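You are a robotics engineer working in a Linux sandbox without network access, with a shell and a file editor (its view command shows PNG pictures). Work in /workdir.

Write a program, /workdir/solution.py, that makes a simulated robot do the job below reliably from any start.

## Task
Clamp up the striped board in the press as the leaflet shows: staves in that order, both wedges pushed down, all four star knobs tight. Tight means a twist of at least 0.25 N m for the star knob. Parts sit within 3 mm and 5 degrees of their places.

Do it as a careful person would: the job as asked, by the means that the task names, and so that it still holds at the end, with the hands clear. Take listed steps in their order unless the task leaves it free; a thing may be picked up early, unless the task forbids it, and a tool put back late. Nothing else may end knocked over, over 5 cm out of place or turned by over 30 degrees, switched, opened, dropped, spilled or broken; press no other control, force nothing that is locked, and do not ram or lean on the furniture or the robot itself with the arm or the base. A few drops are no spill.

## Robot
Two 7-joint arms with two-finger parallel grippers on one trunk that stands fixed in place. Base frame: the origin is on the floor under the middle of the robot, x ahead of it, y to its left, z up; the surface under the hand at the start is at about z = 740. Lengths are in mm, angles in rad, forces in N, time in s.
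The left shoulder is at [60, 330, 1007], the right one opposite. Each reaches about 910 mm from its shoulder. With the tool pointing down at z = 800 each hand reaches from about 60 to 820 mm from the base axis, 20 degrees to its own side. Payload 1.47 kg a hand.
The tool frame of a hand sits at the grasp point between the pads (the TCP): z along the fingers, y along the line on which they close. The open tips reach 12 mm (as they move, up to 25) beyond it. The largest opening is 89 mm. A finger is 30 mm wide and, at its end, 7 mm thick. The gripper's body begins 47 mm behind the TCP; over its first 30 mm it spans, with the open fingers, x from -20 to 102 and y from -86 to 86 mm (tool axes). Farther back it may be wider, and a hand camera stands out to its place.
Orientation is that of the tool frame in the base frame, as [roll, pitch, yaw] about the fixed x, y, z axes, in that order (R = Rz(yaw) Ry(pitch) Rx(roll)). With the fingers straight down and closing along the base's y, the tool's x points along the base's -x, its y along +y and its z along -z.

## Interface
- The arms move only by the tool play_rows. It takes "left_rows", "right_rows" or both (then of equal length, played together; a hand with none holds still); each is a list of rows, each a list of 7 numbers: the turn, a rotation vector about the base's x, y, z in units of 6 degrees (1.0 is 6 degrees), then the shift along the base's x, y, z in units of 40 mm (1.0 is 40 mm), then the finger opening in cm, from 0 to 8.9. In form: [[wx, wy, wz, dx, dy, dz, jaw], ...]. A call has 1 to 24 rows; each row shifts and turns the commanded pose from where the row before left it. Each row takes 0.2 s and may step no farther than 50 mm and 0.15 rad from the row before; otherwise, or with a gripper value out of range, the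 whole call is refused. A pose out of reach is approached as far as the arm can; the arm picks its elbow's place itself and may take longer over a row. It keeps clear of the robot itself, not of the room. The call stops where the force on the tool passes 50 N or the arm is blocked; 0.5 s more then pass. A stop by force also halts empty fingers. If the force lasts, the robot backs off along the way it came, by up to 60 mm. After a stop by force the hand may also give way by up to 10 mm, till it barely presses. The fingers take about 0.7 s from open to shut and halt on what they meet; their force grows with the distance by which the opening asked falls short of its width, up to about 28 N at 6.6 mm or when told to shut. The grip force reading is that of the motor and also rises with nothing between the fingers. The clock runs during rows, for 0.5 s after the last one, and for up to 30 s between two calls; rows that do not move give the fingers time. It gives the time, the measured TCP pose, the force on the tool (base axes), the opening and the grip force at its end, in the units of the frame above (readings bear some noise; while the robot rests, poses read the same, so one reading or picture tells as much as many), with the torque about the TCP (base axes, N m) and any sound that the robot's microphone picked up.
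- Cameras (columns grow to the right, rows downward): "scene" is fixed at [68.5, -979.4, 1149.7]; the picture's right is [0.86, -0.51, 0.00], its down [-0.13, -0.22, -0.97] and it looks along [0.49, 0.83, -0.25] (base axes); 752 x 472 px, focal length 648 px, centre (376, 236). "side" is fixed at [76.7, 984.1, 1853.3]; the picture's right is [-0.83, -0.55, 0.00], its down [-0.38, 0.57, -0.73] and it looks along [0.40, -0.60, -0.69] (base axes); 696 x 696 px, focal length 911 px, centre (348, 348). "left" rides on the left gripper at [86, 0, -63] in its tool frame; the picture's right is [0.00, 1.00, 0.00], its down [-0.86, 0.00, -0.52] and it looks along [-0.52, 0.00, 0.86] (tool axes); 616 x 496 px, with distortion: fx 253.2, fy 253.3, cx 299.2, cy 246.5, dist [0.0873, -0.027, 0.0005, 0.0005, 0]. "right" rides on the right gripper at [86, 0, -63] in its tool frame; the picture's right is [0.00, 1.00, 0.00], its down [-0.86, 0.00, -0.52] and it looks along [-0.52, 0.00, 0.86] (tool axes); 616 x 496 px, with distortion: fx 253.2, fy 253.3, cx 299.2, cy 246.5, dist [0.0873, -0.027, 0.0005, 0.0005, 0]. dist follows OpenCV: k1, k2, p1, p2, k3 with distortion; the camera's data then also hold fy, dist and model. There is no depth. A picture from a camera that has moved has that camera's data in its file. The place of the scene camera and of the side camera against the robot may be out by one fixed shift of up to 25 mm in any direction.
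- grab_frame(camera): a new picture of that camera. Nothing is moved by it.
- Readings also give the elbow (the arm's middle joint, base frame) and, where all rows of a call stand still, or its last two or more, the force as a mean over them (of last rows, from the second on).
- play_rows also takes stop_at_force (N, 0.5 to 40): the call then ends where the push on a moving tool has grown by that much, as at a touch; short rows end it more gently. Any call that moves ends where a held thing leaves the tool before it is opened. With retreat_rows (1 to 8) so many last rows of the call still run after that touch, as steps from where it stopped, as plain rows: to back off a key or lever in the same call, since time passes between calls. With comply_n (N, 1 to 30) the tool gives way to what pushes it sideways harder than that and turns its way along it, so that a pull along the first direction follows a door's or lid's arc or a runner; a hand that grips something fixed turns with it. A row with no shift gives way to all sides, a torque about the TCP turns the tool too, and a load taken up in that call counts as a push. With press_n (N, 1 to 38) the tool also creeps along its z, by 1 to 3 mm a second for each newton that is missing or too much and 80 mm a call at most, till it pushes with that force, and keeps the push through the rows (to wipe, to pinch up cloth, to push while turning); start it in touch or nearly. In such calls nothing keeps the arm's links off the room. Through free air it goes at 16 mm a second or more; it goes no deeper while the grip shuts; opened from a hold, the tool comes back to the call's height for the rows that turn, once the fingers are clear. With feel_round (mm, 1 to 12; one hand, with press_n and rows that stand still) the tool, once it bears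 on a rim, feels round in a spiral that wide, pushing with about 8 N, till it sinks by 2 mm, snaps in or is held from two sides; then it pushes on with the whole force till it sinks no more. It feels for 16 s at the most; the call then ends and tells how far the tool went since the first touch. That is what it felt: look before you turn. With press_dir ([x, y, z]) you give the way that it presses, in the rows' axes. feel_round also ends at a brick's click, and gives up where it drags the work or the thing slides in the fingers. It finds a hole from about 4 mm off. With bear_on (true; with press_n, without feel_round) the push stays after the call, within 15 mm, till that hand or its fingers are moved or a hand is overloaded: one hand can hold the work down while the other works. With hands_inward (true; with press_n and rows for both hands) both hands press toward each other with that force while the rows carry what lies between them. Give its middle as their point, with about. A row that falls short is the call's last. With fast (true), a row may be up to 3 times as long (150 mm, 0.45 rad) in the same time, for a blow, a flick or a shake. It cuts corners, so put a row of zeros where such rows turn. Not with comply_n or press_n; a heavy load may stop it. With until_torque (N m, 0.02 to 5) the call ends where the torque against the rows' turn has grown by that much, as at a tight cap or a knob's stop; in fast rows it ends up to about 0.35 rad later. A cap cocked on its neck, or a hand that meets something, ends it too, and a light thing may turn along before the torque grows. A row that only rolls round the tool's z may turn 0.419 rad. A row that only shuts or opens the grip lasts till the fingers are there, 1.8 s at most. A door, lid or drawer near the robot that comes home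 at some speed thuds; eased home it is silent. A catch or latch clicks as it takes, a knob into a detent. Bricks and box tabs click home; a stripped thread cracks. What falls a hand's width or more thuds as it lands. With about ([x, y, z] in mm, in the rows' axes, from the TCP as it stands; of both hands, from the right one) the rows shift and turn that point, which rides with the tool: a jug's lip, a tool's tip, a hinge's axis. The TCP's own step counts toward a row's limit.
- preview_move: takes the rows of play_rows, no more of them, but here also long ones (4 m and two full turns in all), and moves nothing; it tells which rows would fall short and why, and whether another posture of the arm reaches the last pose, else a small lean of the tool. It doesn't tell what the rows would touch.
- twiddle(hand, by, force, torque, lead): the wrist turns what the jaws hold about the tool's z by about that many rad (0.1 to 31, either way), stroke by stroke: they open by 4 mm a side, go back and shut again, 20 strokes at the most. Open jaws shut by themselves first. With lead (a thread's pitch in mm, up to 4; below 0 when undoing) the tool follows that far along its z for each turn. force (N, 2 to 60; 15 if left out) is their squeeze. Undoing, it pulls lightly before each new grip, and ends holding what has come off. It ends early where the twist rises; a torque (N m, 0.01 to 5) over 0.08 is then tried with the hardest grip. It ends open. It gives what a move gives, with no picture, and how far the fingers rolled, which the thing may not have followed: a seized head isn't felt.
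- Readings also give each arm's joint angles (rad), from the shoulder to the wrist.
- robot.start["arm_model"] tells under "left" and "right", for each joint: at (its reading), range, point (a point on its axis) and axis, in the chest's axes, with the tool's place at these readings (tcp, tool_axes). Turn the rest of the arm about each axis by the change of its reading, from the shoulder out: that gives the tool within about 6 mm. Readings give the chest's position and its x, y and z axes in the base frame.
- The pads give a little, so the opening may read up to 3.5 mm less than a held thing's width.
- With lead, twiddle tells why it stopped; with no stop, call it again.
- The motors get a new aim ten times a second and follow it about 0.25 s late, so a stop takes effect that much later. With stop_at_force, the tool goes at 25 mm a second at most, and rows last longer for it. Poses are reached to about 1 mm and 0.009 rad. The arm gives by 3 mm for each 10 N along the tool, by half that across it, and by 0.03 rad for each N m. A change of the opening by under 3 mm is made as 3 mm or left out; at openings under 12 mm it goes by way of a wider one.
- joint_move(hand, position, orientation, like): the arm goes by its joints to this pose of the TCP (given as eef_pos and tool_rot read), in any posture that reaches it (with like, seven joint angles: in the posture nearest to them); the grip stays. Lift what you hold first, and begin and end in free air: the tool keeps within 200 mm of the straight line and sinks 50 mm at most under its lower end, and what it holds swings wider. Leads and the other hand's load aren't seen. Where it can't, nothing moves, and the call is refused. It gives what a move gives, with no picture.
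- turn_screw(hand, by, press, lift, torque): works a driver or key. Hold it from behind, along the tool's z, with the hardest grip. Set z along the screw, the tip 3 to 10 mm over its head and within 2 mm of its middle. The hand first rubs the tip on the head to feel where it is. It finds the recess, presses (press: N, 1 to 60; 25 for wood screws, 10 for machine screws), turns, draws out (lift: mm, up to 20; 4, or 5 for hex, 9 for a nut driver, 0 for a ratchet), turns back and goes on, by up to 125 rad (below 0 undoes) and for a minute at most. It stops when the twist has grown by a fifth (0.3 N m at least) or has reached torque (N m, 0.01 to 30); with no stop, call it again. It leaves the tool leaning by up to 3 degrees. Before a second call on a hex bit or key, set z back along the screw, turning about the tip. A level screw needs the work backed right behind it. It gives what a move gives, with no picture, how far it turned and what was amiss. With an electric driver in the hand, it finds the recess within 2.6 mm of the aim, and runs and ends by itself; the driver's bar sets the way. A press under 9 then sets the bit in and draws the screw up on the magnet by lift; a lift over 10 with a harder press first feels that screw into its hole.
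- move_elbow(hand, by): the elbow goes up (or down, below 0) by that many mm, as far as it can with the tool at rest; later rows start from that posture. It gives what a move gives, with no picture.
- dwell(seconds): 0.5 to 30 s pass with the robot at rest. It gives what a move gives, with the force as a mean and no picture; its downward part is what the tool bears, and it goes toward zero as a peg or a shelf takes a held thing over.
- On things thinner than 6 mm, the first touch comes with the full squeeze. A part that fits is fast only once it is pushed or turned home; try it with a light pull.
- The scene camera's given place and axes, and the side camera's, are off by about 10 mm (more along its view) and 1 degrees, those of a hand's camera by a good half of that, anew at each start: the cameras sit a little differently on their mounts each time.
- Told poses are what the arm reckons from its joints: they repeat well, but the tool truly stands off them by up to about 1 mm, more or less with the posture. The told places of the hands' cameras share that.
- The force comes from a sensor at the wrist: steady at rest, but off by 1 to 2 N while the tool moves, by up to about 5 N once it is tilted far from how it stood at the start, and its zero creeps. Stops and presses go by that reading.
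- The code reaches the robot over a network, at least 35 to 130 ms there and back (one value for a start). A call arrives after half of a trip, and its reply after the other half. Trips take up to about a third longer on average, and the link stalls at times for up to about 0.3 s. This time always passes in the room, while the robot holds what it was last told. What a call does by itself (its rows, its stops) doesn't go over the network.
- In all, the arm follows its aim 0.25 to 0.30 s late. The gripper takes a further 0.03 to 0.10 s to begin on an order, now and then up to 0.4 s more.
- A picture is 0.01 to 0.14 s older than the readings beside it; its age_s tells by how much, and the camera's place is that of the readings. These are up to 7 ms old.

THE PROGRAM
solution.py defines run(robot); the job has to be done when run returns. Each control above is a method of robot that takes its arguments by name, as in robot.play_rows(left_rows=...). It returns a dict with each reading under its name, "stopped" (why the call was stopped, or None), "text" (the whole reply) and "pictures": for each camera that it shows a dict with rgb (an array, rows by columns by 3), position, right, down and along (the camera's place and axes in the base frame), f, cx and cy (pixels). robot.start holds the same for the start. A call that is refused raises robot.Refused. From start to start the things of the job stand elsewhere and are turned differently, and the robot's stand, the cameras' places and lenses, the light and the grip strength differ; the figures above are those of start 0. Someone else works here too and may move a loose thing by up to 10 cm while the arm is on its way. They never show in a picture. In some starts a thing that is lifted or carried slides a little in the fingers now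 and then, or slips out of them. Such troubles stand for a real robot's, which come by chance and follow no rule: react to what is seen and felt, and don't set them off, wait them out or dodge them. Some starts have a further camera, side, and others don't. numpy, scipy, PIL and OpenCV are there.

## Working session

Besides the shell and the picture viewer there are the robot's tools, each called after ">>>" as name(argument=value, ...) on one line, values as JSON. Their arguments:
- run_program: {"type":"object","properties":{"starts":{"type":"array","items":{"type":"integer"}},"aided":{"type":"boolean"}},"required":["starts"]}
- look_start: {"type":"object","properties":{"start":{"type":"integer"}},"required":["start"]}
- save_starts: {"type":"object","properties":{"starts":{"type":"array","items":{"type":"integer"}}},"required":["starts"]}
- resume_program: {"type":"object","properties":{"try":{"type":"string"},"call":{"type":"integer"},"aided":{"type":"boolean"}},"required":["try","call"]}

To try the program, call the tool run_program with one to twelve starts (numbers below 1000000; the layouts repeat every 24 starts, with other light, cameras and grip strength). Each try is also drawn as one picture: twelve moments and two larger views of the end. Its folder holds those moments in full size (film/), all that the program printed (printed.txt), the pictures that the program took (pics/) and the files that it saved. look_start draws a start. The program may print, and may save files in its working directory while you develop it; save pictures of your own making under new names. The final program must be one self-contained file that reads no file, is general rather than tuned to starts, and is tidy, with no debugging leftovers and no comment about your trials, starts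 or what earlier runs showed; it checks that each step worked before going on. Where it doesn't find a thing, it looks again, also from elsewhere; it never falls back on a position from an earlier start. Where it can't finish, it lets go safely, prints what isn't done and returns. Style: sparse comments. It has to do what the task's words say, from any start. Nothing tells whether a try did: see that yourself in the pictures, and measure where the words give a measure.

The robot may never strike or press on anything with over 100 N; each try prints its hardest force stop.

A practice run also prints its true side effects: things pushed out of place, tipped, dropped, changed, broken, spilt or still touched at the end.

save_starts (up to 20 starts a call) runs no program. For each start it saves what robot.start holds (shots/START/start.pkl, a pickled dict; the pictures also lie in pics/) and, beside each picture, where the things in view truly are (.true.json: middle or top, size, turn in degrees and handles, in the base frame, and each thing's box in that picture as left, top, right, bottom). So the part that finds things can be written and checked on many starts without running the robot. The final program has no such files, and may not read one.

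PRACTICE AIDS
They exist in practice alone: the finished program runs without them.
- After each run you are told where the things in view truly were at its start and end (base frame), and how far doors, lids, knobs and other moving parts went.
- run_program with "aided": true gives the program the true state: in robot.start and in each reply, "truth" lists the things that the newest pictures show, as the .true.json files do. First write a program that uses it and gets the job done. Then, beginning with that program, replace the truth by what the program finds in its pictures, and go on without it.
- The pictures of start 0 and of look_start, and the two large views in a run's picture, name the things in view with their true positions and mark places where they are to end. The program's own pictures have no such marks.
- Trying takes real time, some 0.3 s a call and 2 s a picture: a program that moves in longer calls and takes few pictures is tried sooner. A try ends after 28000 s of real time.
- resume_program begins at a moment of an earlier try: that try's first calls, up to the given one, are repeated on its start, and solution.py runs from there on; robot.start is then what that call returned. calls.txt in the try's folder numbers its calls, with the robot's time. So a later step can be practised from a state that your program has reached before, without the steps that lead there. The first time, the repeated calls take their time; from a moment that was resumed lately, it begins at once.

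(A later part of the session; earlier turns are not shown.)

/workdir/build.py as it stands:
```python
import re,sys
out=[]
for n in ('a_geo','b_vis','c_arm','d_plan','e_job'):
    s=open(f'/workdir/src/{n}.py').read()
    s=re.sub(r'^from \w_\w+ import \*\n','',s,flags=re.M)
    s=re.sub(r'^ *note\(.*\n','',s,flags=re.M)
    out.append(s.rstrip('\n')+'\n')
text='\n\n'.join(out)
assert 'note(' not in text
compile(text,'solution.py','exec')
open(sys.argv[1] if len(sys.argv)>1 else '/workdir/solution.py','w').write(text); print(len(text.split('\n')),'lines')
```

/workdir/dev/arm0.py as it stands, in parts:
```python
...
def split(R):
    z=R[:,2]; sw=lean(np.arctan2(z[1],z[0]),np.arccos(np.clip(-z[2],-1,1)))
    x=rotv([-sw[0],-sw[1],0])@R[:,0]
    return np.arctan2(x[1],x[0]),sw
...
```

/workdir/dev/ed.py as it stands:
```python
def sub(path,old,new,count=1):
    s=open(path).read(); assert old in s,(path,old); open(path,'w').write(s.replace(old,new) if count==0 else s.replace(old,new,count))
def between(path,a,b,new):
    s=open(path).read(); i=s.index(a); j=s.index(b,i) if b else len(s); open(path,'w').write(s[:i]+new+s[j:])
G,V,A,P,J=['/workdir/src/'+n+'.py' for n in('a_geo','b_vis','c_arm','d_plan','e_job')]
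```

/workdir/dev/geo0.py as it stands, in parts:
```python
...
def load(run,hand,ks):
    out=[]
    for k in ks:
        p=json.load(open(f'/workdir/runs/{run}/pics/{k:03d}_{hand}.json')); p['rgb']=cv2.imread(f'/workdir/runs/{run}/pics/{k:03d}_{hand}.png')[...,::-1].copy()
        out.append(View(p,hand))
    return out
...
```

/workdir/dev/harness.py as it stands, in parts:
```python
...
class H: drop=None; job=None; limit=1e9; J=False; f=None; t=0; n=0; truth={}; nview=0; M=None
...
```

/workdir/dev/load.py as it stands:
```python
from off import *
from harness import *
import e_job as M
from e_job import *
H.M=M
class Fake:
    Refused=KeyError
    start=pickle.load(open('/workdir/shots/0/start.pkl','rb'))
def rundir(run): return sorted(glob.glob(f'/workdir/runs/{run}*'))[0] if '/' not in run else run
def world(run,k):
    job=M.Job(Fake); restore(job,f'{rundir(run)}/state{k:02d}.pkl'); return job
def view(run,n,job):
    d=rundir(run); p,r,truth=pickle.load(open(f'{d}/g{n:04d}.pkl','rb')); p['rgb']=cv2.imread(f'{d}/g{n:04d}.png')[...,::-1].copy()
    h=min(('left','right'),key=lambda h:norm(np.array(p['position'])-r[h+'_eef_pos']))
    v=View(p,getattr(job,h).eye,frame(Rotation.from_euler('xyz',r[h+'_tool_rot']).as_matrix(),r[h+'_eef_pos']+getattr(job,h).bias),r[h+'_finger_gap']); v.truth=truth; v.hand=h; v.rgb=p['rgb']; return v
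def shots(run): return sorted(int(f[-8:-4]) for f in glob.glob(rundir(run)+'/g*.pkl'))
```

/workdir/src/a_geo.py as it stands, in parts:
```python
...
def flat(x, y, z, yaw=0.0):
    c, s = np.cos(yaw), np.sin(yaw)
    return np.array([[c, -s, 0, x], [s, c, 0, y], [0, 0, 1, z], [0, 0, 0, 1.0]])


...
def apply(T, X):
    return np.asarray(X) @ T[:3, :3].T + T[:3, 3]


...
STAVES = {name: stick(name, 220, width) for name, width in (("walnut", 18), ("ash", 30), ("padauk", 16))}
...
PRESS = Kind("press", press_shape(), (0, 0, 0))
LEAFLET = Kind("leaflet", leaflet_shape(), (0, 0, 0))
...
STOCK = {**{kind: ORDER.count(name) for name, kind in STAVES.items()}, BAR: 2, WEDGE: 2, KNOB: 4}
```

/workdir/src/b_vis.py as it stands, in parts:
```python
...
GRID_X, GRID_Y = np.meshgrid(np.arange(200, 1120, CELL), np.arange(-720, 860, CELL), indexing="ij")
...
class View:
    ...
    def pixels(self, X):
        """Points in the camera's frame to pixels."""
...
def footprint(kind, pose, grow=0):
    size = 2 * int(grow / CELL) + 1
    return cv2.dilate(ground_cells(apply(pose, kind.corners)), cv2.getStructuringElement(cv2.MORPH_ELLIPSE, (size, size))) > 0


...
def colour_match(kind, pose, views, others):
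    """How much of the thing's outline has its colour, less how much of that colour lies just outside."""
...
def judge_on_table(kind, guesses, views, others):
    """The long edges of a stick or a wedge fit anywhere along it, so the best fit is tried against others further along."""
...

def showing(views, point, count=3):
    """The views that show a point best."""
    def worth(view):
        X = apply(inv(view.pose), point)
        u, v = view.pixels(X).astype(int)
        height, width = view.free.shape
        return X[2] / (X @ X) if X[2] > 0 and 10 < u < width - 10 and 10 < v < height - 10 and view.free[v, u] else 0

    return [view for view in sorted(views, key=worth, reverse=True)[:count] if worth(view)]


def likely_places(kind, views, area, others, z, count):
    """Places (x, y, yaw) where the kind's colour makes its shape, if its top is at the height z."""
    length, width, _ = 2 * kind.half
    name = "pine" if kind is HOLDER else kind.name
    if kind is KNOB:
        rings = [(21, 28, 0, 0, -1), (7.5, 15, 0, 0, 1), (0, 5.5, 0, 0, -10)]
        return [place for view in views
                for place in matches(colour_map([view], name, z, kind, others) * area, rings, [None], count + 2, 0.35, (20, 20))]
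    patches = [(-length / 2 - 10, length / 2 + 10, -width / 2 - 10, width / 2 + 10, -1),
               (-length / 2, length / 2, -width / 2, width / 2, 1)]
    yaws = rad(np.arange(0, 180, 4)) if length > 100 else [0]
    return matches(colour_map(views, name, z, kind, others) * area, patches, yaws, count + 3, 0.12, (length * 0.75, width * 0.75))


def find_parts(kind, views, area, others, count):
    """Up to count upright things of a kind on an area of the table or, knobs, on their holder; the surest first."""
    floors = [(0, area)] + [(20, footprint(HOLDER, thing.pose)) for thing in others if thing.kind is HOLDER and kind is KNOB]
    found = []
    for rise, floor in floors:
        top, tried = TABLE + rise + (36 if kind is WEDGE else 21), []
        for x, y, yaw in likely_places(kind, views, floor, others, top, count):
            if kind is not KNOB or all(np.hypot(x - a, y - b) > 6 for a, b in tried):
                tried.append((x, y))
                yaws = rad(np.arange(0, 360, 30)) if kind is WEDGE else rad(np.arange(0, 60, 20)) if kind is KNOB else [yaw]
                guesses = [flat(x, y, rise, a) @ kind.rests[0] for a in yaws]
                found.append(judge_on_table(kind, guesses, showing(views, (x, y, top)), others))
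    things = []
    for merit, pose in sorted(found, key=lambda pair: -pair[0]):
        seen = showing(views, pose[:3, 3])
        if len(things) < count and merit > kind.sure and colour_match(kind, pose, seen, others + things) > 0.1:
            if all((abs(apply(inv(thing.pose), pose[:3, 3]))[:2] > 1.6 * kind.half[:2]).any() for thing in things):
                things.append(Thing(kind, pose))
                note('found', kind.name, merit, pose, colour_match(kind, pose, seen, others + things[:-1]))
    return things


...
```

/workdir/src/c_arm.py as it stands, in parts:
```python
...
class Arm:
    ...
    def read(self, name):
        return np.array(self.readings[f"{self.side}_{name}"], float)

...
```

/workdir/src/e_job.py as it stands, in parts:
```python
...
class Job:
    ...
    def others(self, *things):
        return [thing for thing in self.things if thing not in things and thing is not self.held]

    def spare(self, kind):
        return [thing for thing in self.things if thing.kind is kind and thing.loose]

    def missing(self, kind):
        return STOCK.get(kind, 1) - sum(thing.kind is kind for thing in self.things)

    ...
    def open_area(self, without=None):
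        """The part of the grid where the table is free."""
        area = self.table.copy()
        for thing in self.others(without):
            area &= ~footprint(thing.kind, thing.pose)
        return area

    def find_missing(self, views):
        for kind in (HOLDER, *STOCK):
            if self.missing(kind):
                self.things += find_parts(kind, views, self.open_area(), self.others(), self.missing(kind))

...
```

View /workdir/tmp/a.png

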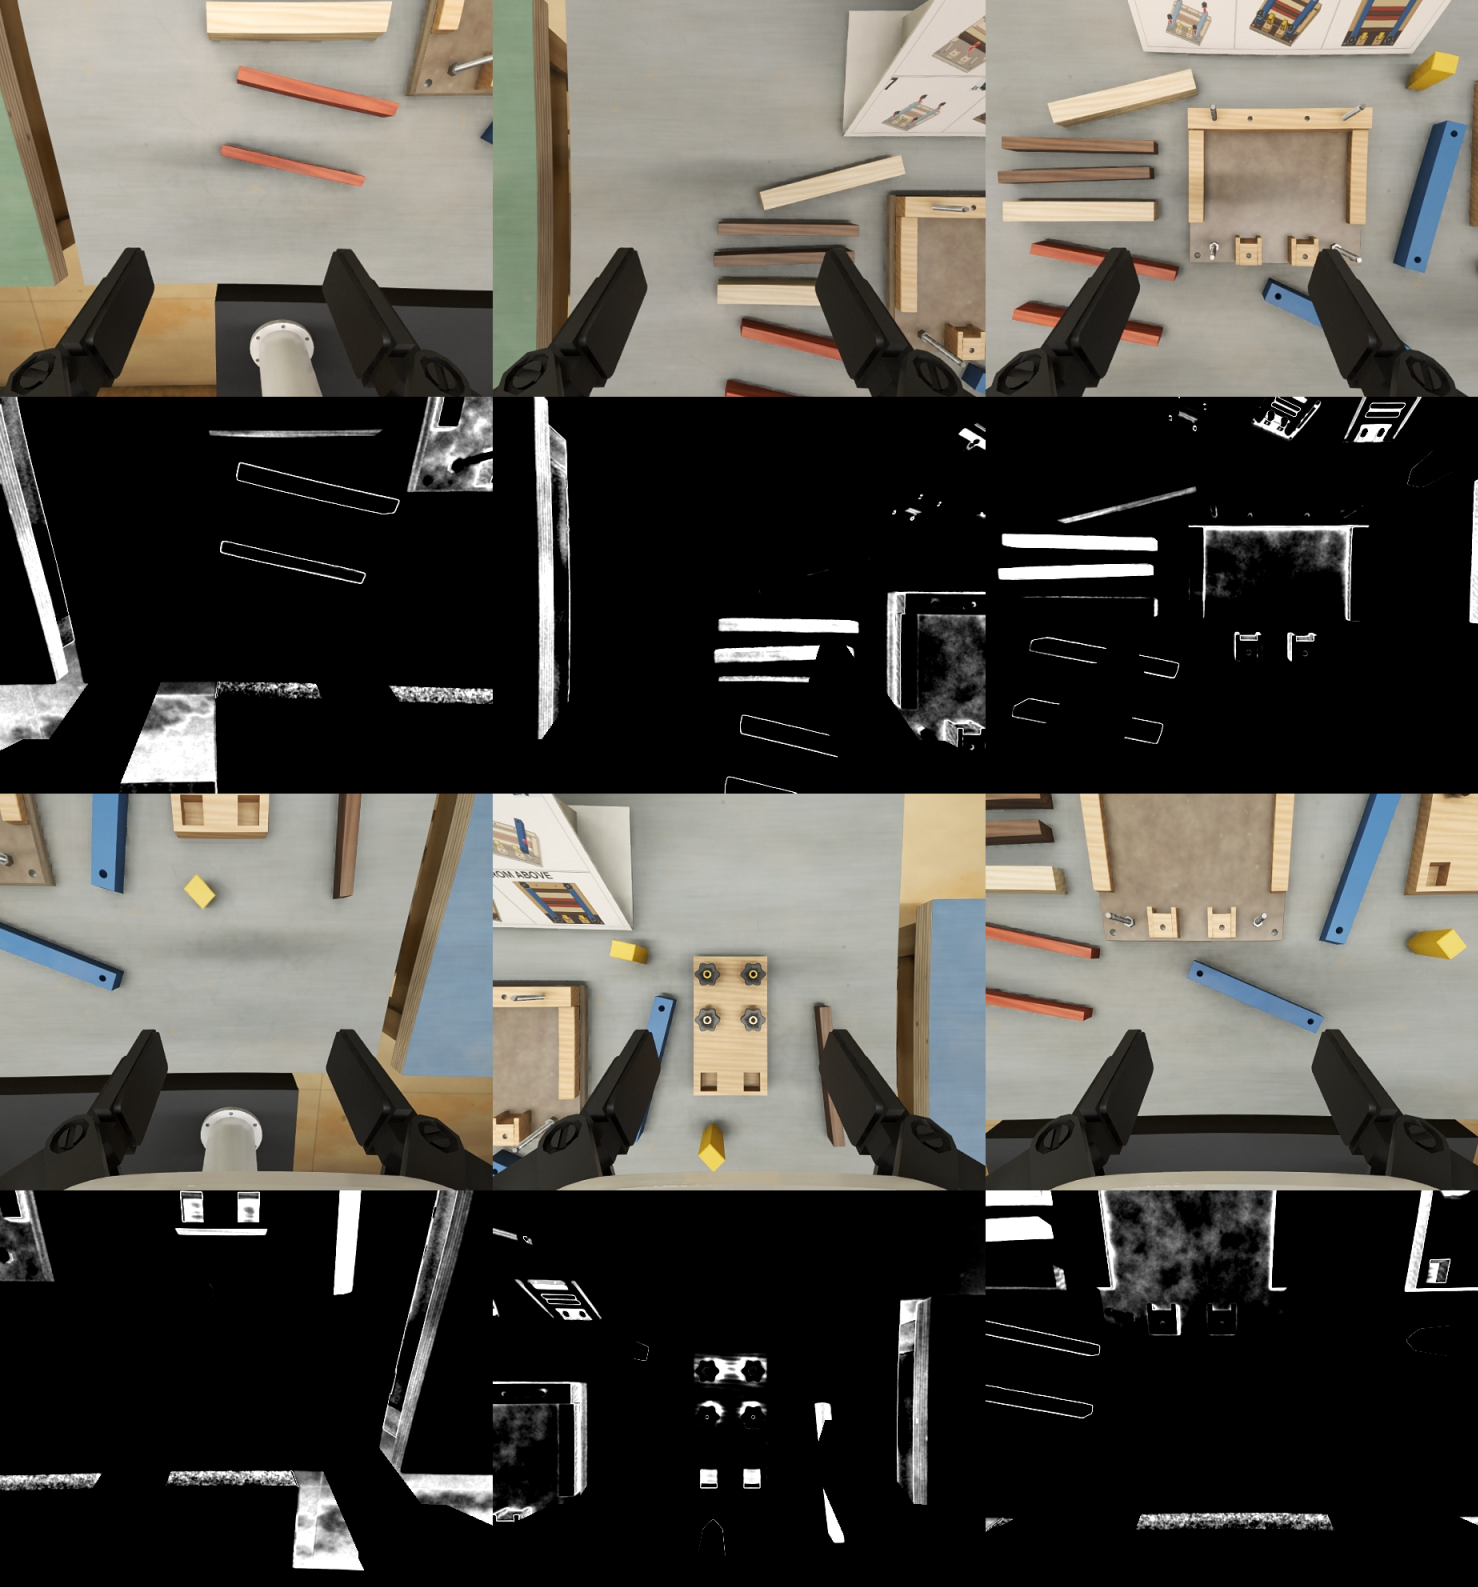

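```bash
cd /workdir; cat > dev/t_found.py <<'E'
import glob,pickle,re,sys,numpy as np,collections
rows=collections.defaultdict(list)
for d in sorted(glob.glob('/workdir/runs/0[123]*')):
    if int(d.split('/')[-1][:3])<19: continue
    try: L=open(d+'/log.txt').read()
    except: continue
    ns=sorted(int(f[-8:-4]) for f in glob.glob(d+'/g*.pkl'))
    for m in re.finditer(r'^ *(\d+) +[\d.]+ found (\w+) ([\d.]+) <([-\d.]+) ([-\d.]+) ([-\d.]+) .*> ([-\d.]+)$',L,re.M):
        n=int(m[1]); p=np.array([float(m[i]) for i in (4,5,6)]); k=m[2]
        if k=='holder': continue
        T=[t for q in [q for q in ns if q<=n][-(10 if n<45 else 6):] for t in pickle.load(open(d+'/g%04d.pkl'%q,'rb'))[2] if k in t['name']]
        if not any(pickle.load(open(d+'/g%04d.pkl'%q,'rb'))[2] for q in ns[:3]): continue
        e=min([np.linalg.norm(p-t['centre']) for t in T],default=999)
        rows[k].append((float(m[3]),float(m[7]),e,d[-12:],n,p))
for k,R in rows.items():
    good=np.array([r[:2] for r in R if r[2]<8]); print(k,len(good),'merit',np.percentile(good[:,0],[0,1,5,50]).round(2),'colour',np.percentile(good[:,1],[0,1,5,50]).round(2))
    for r in R:
        if r[2]>=8 or (r[0]<0.62 and k!='knob'): print('    %.2f %.2f err %.0f'%r[:3],*r[3:])
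E
python dev/t_found.py | head -70; cat > dev/t_sv2.py <<'E'
from load import *
H.f=sys.stdout
run=sys.argv[1]; job=world(run,1); ns=shots(run)[:10]; views=[view(run,n,job) for n in ns]; k=STAVES['walnut']
area=job.open_area(); print('table y',GRID_Y[job.table].min(),GRID_Y[job.table].max(), area[footprint(k,flat(618,-485,751,0.09))].mean())
for x,y,yaw in likely_places(k,views,area,job.others(),761,1):
    s=showing(views,(x,y,761)); print(x,y,yaw,len(s),s and judge_on_table(k,[flat(x,y,0,yaw)@k.rests[0]],s,job.others())[0])
E
cd dev; python t_sv2.py 030
```

```text
walnut 144 merit [0.67 0.68 0.78 0.9 ] colour [0.75 0.76 0.8  0.87]
    0.54 0.29 err 384 019_start136 139 [507.5 678.5 751. ]
    0.75 0.67 err 31 022_start163 34 [665.9 464.2 751. ]
    0.57 0.32 err 158 024_start232 39 [649.7 197.9 751. ]
    0.61 0.33 err 134 024_start232 197 [655.  181.8 751. ]
    0.73 0.31 err 69 024_start232 259 [ 686.8 -481.5  751. ]
    0.53 0.27 err 158 030_start304 40 [647. 199. 751.]
    0.56 0.21 err 133 030_start304 188 [653.8 181.  751. ]
    0.48 0.17 err 136 030_start304 217 [633.7 181.5 751. ]
ash 103 merit [0.64 0.66 0.74 0.92] colour [0.52 0.62 0.76 0.88]
padauk 100 merit [0.5  0.65 0.76 0.91] colour [0.49 0.61 0.77 0.87]
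    0.60 0.47 err 53 022_start159 188 [813.5 441.1 751. ]
    0.85 0.88 err 25 022_start159 204 [813.6 417.5 751. ]
    0.84 0.71 err 36 022_start159 219 [812.3 345.  751. ]
    0.83 0.70 err 53 022_start159 259 [812.4 350.2 751. ]
    0.50 0.49 err 3 022_start159 276 [806.7 413.6 751. ]
    0.61 0.47 err 52 022_start159 293 [811.7 469.  751. ]
    0.63 0.74 err 22 022_start159 322 [863.6 451.3 751. ]
    0.73 0.85 err 9 022_start159 338 [846.9 463.3 751. ]
    0.65 0.52 err 10 022_start159 389 [727.1 513.3 751. ]
    0.71 0.59 err 13 023_start174 34 [385.4 159.8 751. ]
bar 99 merit [0.58 0.76 0.8  0.94] colour [0.82 0.82 0.85 0.93]
    0.83 0.87 err 12 022_start157 459 [ 732.5 -465.3  751. ]
    0.58 0.85 err 2 023_start183 34 [ 650.4 -138.3  751. ]
wedge 95 merit [0.57 0.65 0.7  0.89] colour [0.67 0.69 0.75 0.87]
    0.59 0.68 err 14 019_start129 335 [458.5  29.2 765. ]
    0.57 0.65 err 16 019_start129 362 [450.  33. 765.]
    0.65 0.78 err 15 019_start132 366 [475.1 -17.7 765. ]
    0.48 0.34 err 11 023_start174 337 [ 831.6 -244.2  765. ]
    0.67 0.76 err 8 023_start182 34 [ 717.2 -113.9  765. ]
    0.67 0.73 err 8 023_start187 35 [ 631.2 -374.6  765. ]
    0.57 0.74 err 5 024_start231 35 [780.4 -81.8 765. ]
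knob 216 merit [0.45 0.47 0.5  0.81] colour [0.13 0.2  0.4  0.58]
    0.45 0.58 err 12 019_start130 537 [ 595.  -236.5  751. ]
    0.46 0.23 err 9 019_start130 634 [ 584.7 -222.   751. ]
    0.46 0.20 err 10 019_start130 760 [ 584.6 -221.5  751. ]
    0.47 0.38 err 8 019_start130 967 [ 585.8 -223.6  751. ]
    0.48 0.24 err 16 019_start134 716 [457.5  13.3 751. ]
    0.53 0.47 err 11 019_start134 798 [455.    8.1 751. ]
    0.49 0.43 err 12 019_start134 821 [457.    8.5 751. ]
    0.50 0.45 err 11 019_start134 844 [454.5   7.8 751. ]
    0.55 0.45 err 12 019_start134 866 [457.7   8.  751. ]
    0.59 0.45 err 12 019_start134 888 [457.8   8.3 751. ]
    0.49 0.44 err 12 019_start134 911 [455.7   8.5 751. ]
    0.52 0.46 err 11 019_start134 934 [454.6   7.7 751. ]
    0.55 0.46 err 12 019_start134 957 [457.8   8.1 751. ]
    0.56 0.45 err 12 019_start134 979 [458.2   7.8 751. ]
    0.45 0.38 err 14 019_start134 1001 [455.5  10.9 751. ]
    0.49 0.44 err 11 019_start134 1023 [456.8   7.8 751. ]
    0.50 0.45 err 12 019_start134 1046 [454.3   8.4 751. ]
    0.54 0.44 err 11 019_start134 1068 [457.5   7.6 751. ]
    0.49 0.44 err 12 019_start134 1090 [457.5   8.  751. ]
    0.52 0.43 err 12 019_start134 1112 [457.9   7.9 751. ]
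    0.56 0.46 err 12 019_start134 1134 [458.7   8.3 751. ]
    0.49 0.43 err 12 019_start134 1158 [455.2   8.8 751. ]
    0.52 0.46 err 11 019_start134 1181 [454.6   7.1 751. ]
    0.59 0.51 err 14 019_start134 1207 [462.2   8.8 751. ]
    0.46 0.31 err 10 019_start140 701 [258.5 271.2 751. ]
    0.45 0.48 err 10 019_start140 753 [267.7 275.1 751. ]
    0.47 0.38 err 9 019_start140 770 [259.4 272.9 751. ]
    0.52 0.47 err 18 019_start140 808 [273.2 267.4 751. ]
    0.47 0.38 err 11 019_start140 823 [270.1 278.1 751. ]
    0.45 0.40 err 9 019_start140 838 [261.3 272.9 751. ]
    0.47 0.38 err 8 019_start140 927 [259.6 273.5 751. ]
    0.45 0.39 err 15 019_start140 982 [269.3 267.6 751. ]
    0.46 0.37 err 9 019_start140 1036 [259.1 272.5 751. ]
    0.47 0.38 err 9 019_start140 1091 [261.3 272.5 751. ]
    0.46 0.49 err 10 019_start140 1106 [267.1 274.3 751. ]
table y -580.0 680.0 1.0
620.0 -480.0 0.13962634015954636 0 []
512.5 -480.0 3.07177948351002 2 0.0
610.0 -467.5 0.2792526803190927 1 0.3989789108238793
522.5 -507.5 0.3490658503988659 1 0.0
```

```bash
cd /workdir; cat > dev/t_survey.py <<'E'
from load import *
H.f=None; cv2.setNumThreads(1)
part=int(sys.argv[1]); errs=[]
dirs=[d for d in sorted(glob.glob('/workdir/runs/0[123]*')) if int(d.split('/')[-1][:3])>=19 and os.path.exists(d+'/state01.pkl')]
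for d in dirs[part::2]:
    job=world(d,1); n1=pickle.load(open(d+'/state01.pkl','rb'))['n']
    ns=[n for n in shots(d) if n<=n1]
    if len(ns)!=10: continue
    views=[view(d,n,job) for n in ns]; truth={tuple(t['centre']):t for v in views for t in v.truth}
    if not truth: continue
    job.things=[t for t in job.things if t.kind in (PRESS,LEAFLET)]; job.find_missing(views); out=[]
    for k in STOCK:
        if job.missing(k): out.append('%s missing %d'%(k.name,job.missing(k)))
        for t in job.spare(k):
            e=min([norm(t.at-c) for c,x in truth.items() if k.name in x['name']],default=999); errs.append(e)
            if e>4: out.append('%s err %.0f'%(k.name,e))
    if out: print(d[-12:],*out,flush=True)
print(len(errs),np.percentile(errs,[50,90,99]))
E
cd dev; time (timeout 570 python t_survey.py 0 > ../tmp/sv_a0.txt 2>&1 & timeout 570 python t_survey.py 1 > ../tmp/sv_a1.txt 2>&1; wait); cat ../tmp/sv_a[01].txt
```

```text
019_start134 knob missing 1 knob err 5
022_start152 knob missing 1
023_start175 knob missing 1
023_start183 knob missing 1
024_start240 knob missing 1
030_start304 walnut missing 1
324 [0.8 1.5 3.2]
022_start149 knob missing 1
022_start165 padauk err 4
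023_start174 padauk err 13 wedge missing 1
024_start232 walnut missing 1
327 [0.9 1.7 2.9]
real	4m11.596s
user	8m4.054s
sys	0m1.028s
```

```bash
cd /workdir; cat > dev/e23.py <<'E'
from ed import *
between(V,'def showing(','def likely_places(','''def showing(views, points, count=3):
    """The views that show a point, or several, best."""
    def worth(view, point):
        X = apply(inv(view.pose), point)
        u, v = view.pixels(X).astype(int)
        height, width = view.free.shape
        return X[2] / (X @ X) if X[2] > 0 and 10 < u < width - 10 and 10 < v < height - 10 and view.free[v, u] else 0

    worths = {view: sum(worth(view, point) for point in np.atleast_2d(points)) for view in views}
    return [view for view in sorted(views, key=worths.get, reverse=True)[:count] if worths[view]]


def views_of(kind, pose, views):
    """The views that show a thing's middle or, failing that, a stick's ends."""
    return showing(views, pose[:3, 3]) or showing(views, apply(pose, np.outer((-80, 80), (kind.long, 0, 0))))


''')
sub(V,"judge_on_table(kind, guesses, showing(views, (x, y, top)), others))","judge_on_table(kind, guesses, views_of(kind, flat(x, y, top, yaw), views), others))")
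sub(V,'''    things = []
    for merit, pose in sorted(found, key=lambda pair: -pair[0]):
        seen = showing(views, pose[:3, 3])
        if len(things) < count and merit > kind.sure and colour_match(kind, pose, seen, others + things) > 0.1:
''','''    things, least = [], 0.4 if kind.name == "walnut" else 0.1  # the press's base is brown too
    for merit, pose in sorted(found, key=lambda pair: -pair[0]):
        seen = views_of(kind, pose, views)
        if len(things) < count and merit > kind.sure and colour_match(kind, pose, seen, others + things) > least:
''')
E
cd dev; python e23.py;  time (timeout 570 python t_survey.py 0 > ../tmp/sv_b0.txt 2>&1 & timeout 570 python t_survey.py 1 > ../tmp/sv_b1.txt 2>&1; wait); cat ../tmp/sv_b[01].txt
```

```text
019_start134 knob missing 1 knob err 5
022_start152 knob missing 1
023_start175 knob missing 1
023_start183 knob missing 1
024_start240 knob missing 1
325 [0.7 1.5 3.2]
022_start149 knob missing 1
022_start165 padauk err 4
023_start174 padauk err 13 wedge missing 1
024_start232 walnut err 63
328 [0.9 1.7 3.4]
real	4m7.333s
user	7m59.759s
sys	0m0.999s
```

```bash
cd /workdir; cat > dev/e24.py <<'E'
from ed import *
between(V,'def views_of(','def likely_places(','''def views_of(kind, pose, views):
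    return showing(views, apply(pose, np.outer((-95, 0, 95), (kind.long, 0, 0))))


''')
E
cd dev; python e24.py;  time (timeout 570 python t_survey.py 0 > ../tmp/sv_c0.txt 2>&1 & timeout 570 python t_survey.py 1 > ../tmp/sv_c1.txt 2>&1; wait); cat ../tmp/sv_c[01].txt
```

```text
019_start134 padauk err 4 knob missing 1 knob err 5
022_start152 knob missing 1
023_start175 knob missing 1
023_start183 bar err 5 knob missing 1
024_start240 knob missing 1
325 [0.8 1.6 3.4]
022_start149 knob missing 1
023_start171 padauk err 12
023_start174 padauk err 12 wedge missing 1
024_start232 walnut missing 1
327 [0.9 1.7 2.9]
real	4m6.604s
user	8m1.166s
sys	0m0.845s
```

```bash
cd /workdir; cat > dev/e25.py <<'E'
from ed import *
between(V,'def views_of(','def likely_places(','''def views_of(kind, pose, views):
    """The views that show a thing's middle or, failing that, a stick's ends."""
    return showing(views, pose[:3, 3]) or showing(views, apply(pose, np.outer((-80, 80), (kind.long, 0, 0))))


''')
E
cd dev; python e25.py; cd ..; python build.py; cp solution.py tmp/solution_v4.py; diff tmp/solution_v3.py solution.py
```

```text
1974 lines
706,708c706,708
< def showing(views, point, count=3):
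<     """The views that show a point best."""
<     def worth(view):
---
> def showing(views, points, count=3):
>     """The views that show a point, or several, best."""
>     def worth(view, point):
714c714,720
<     return [view for view in sorted(views, key=worth, reverse=True)[:count] if worth(view)]
---
>     worths = {view: sum(worth(view, point) for point in np.atleast_2d(points)) for view in views}
>     return [view for view in sorted(views, key=worths.get, reverse=True)[:count] if worths[view]]
> 
> 
> def views_of(kind, pose, views):
>     """The views that show a thing's middle or, failing that, a stick's ends."""
>     return showing(views, pose[:3, 3]) or showing(views, apply(pose, np.outer((-80, 80), (kind.long, 0, 0))))
742,743c748,749
<                 found.append(judge_on_table(kind, guesses, showing(views, (x, y, top)), others))
<     things = []
---
>                 found.append(judge_on_table(kind, guesses, views_of(kind, flat(x, y, top, yaw), views), others))
>     things, least = [], 0.4 if kind.name == "walnut" else 0.1  # the press's base is brown too
745,746c751,752
<         seen = showing(views, pose[:3, 3])
<         if len(things) < count and merit > kind.sure and colour_match(kind, pose, seen, others + things) > 0.1:
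---
>         seen = views_of(kind, pose, views)
>         if len(things) < count and merit > kind.sure and colour_match(kind, pose, seen, others + things) > least:
1802a1809,1812
>     def press_wedges(self, rounds):
>         for wedge in [thing for thing in self.things if thing.kind is WEDGE] * rounds:
>             self.press_down(wedge)
> 
1917c1927
<         yield "push the wedges down", lambda: [self.press_down(t) for t in self.things * 2 if t.kind is WEDGE]
---
>         yield "push the wedges down", partial(self.press_wedges, 2)
1928a1939
>             yield "push the wedges down again", partial(self.press_wedges, 1)  # clamping works them up a little
```

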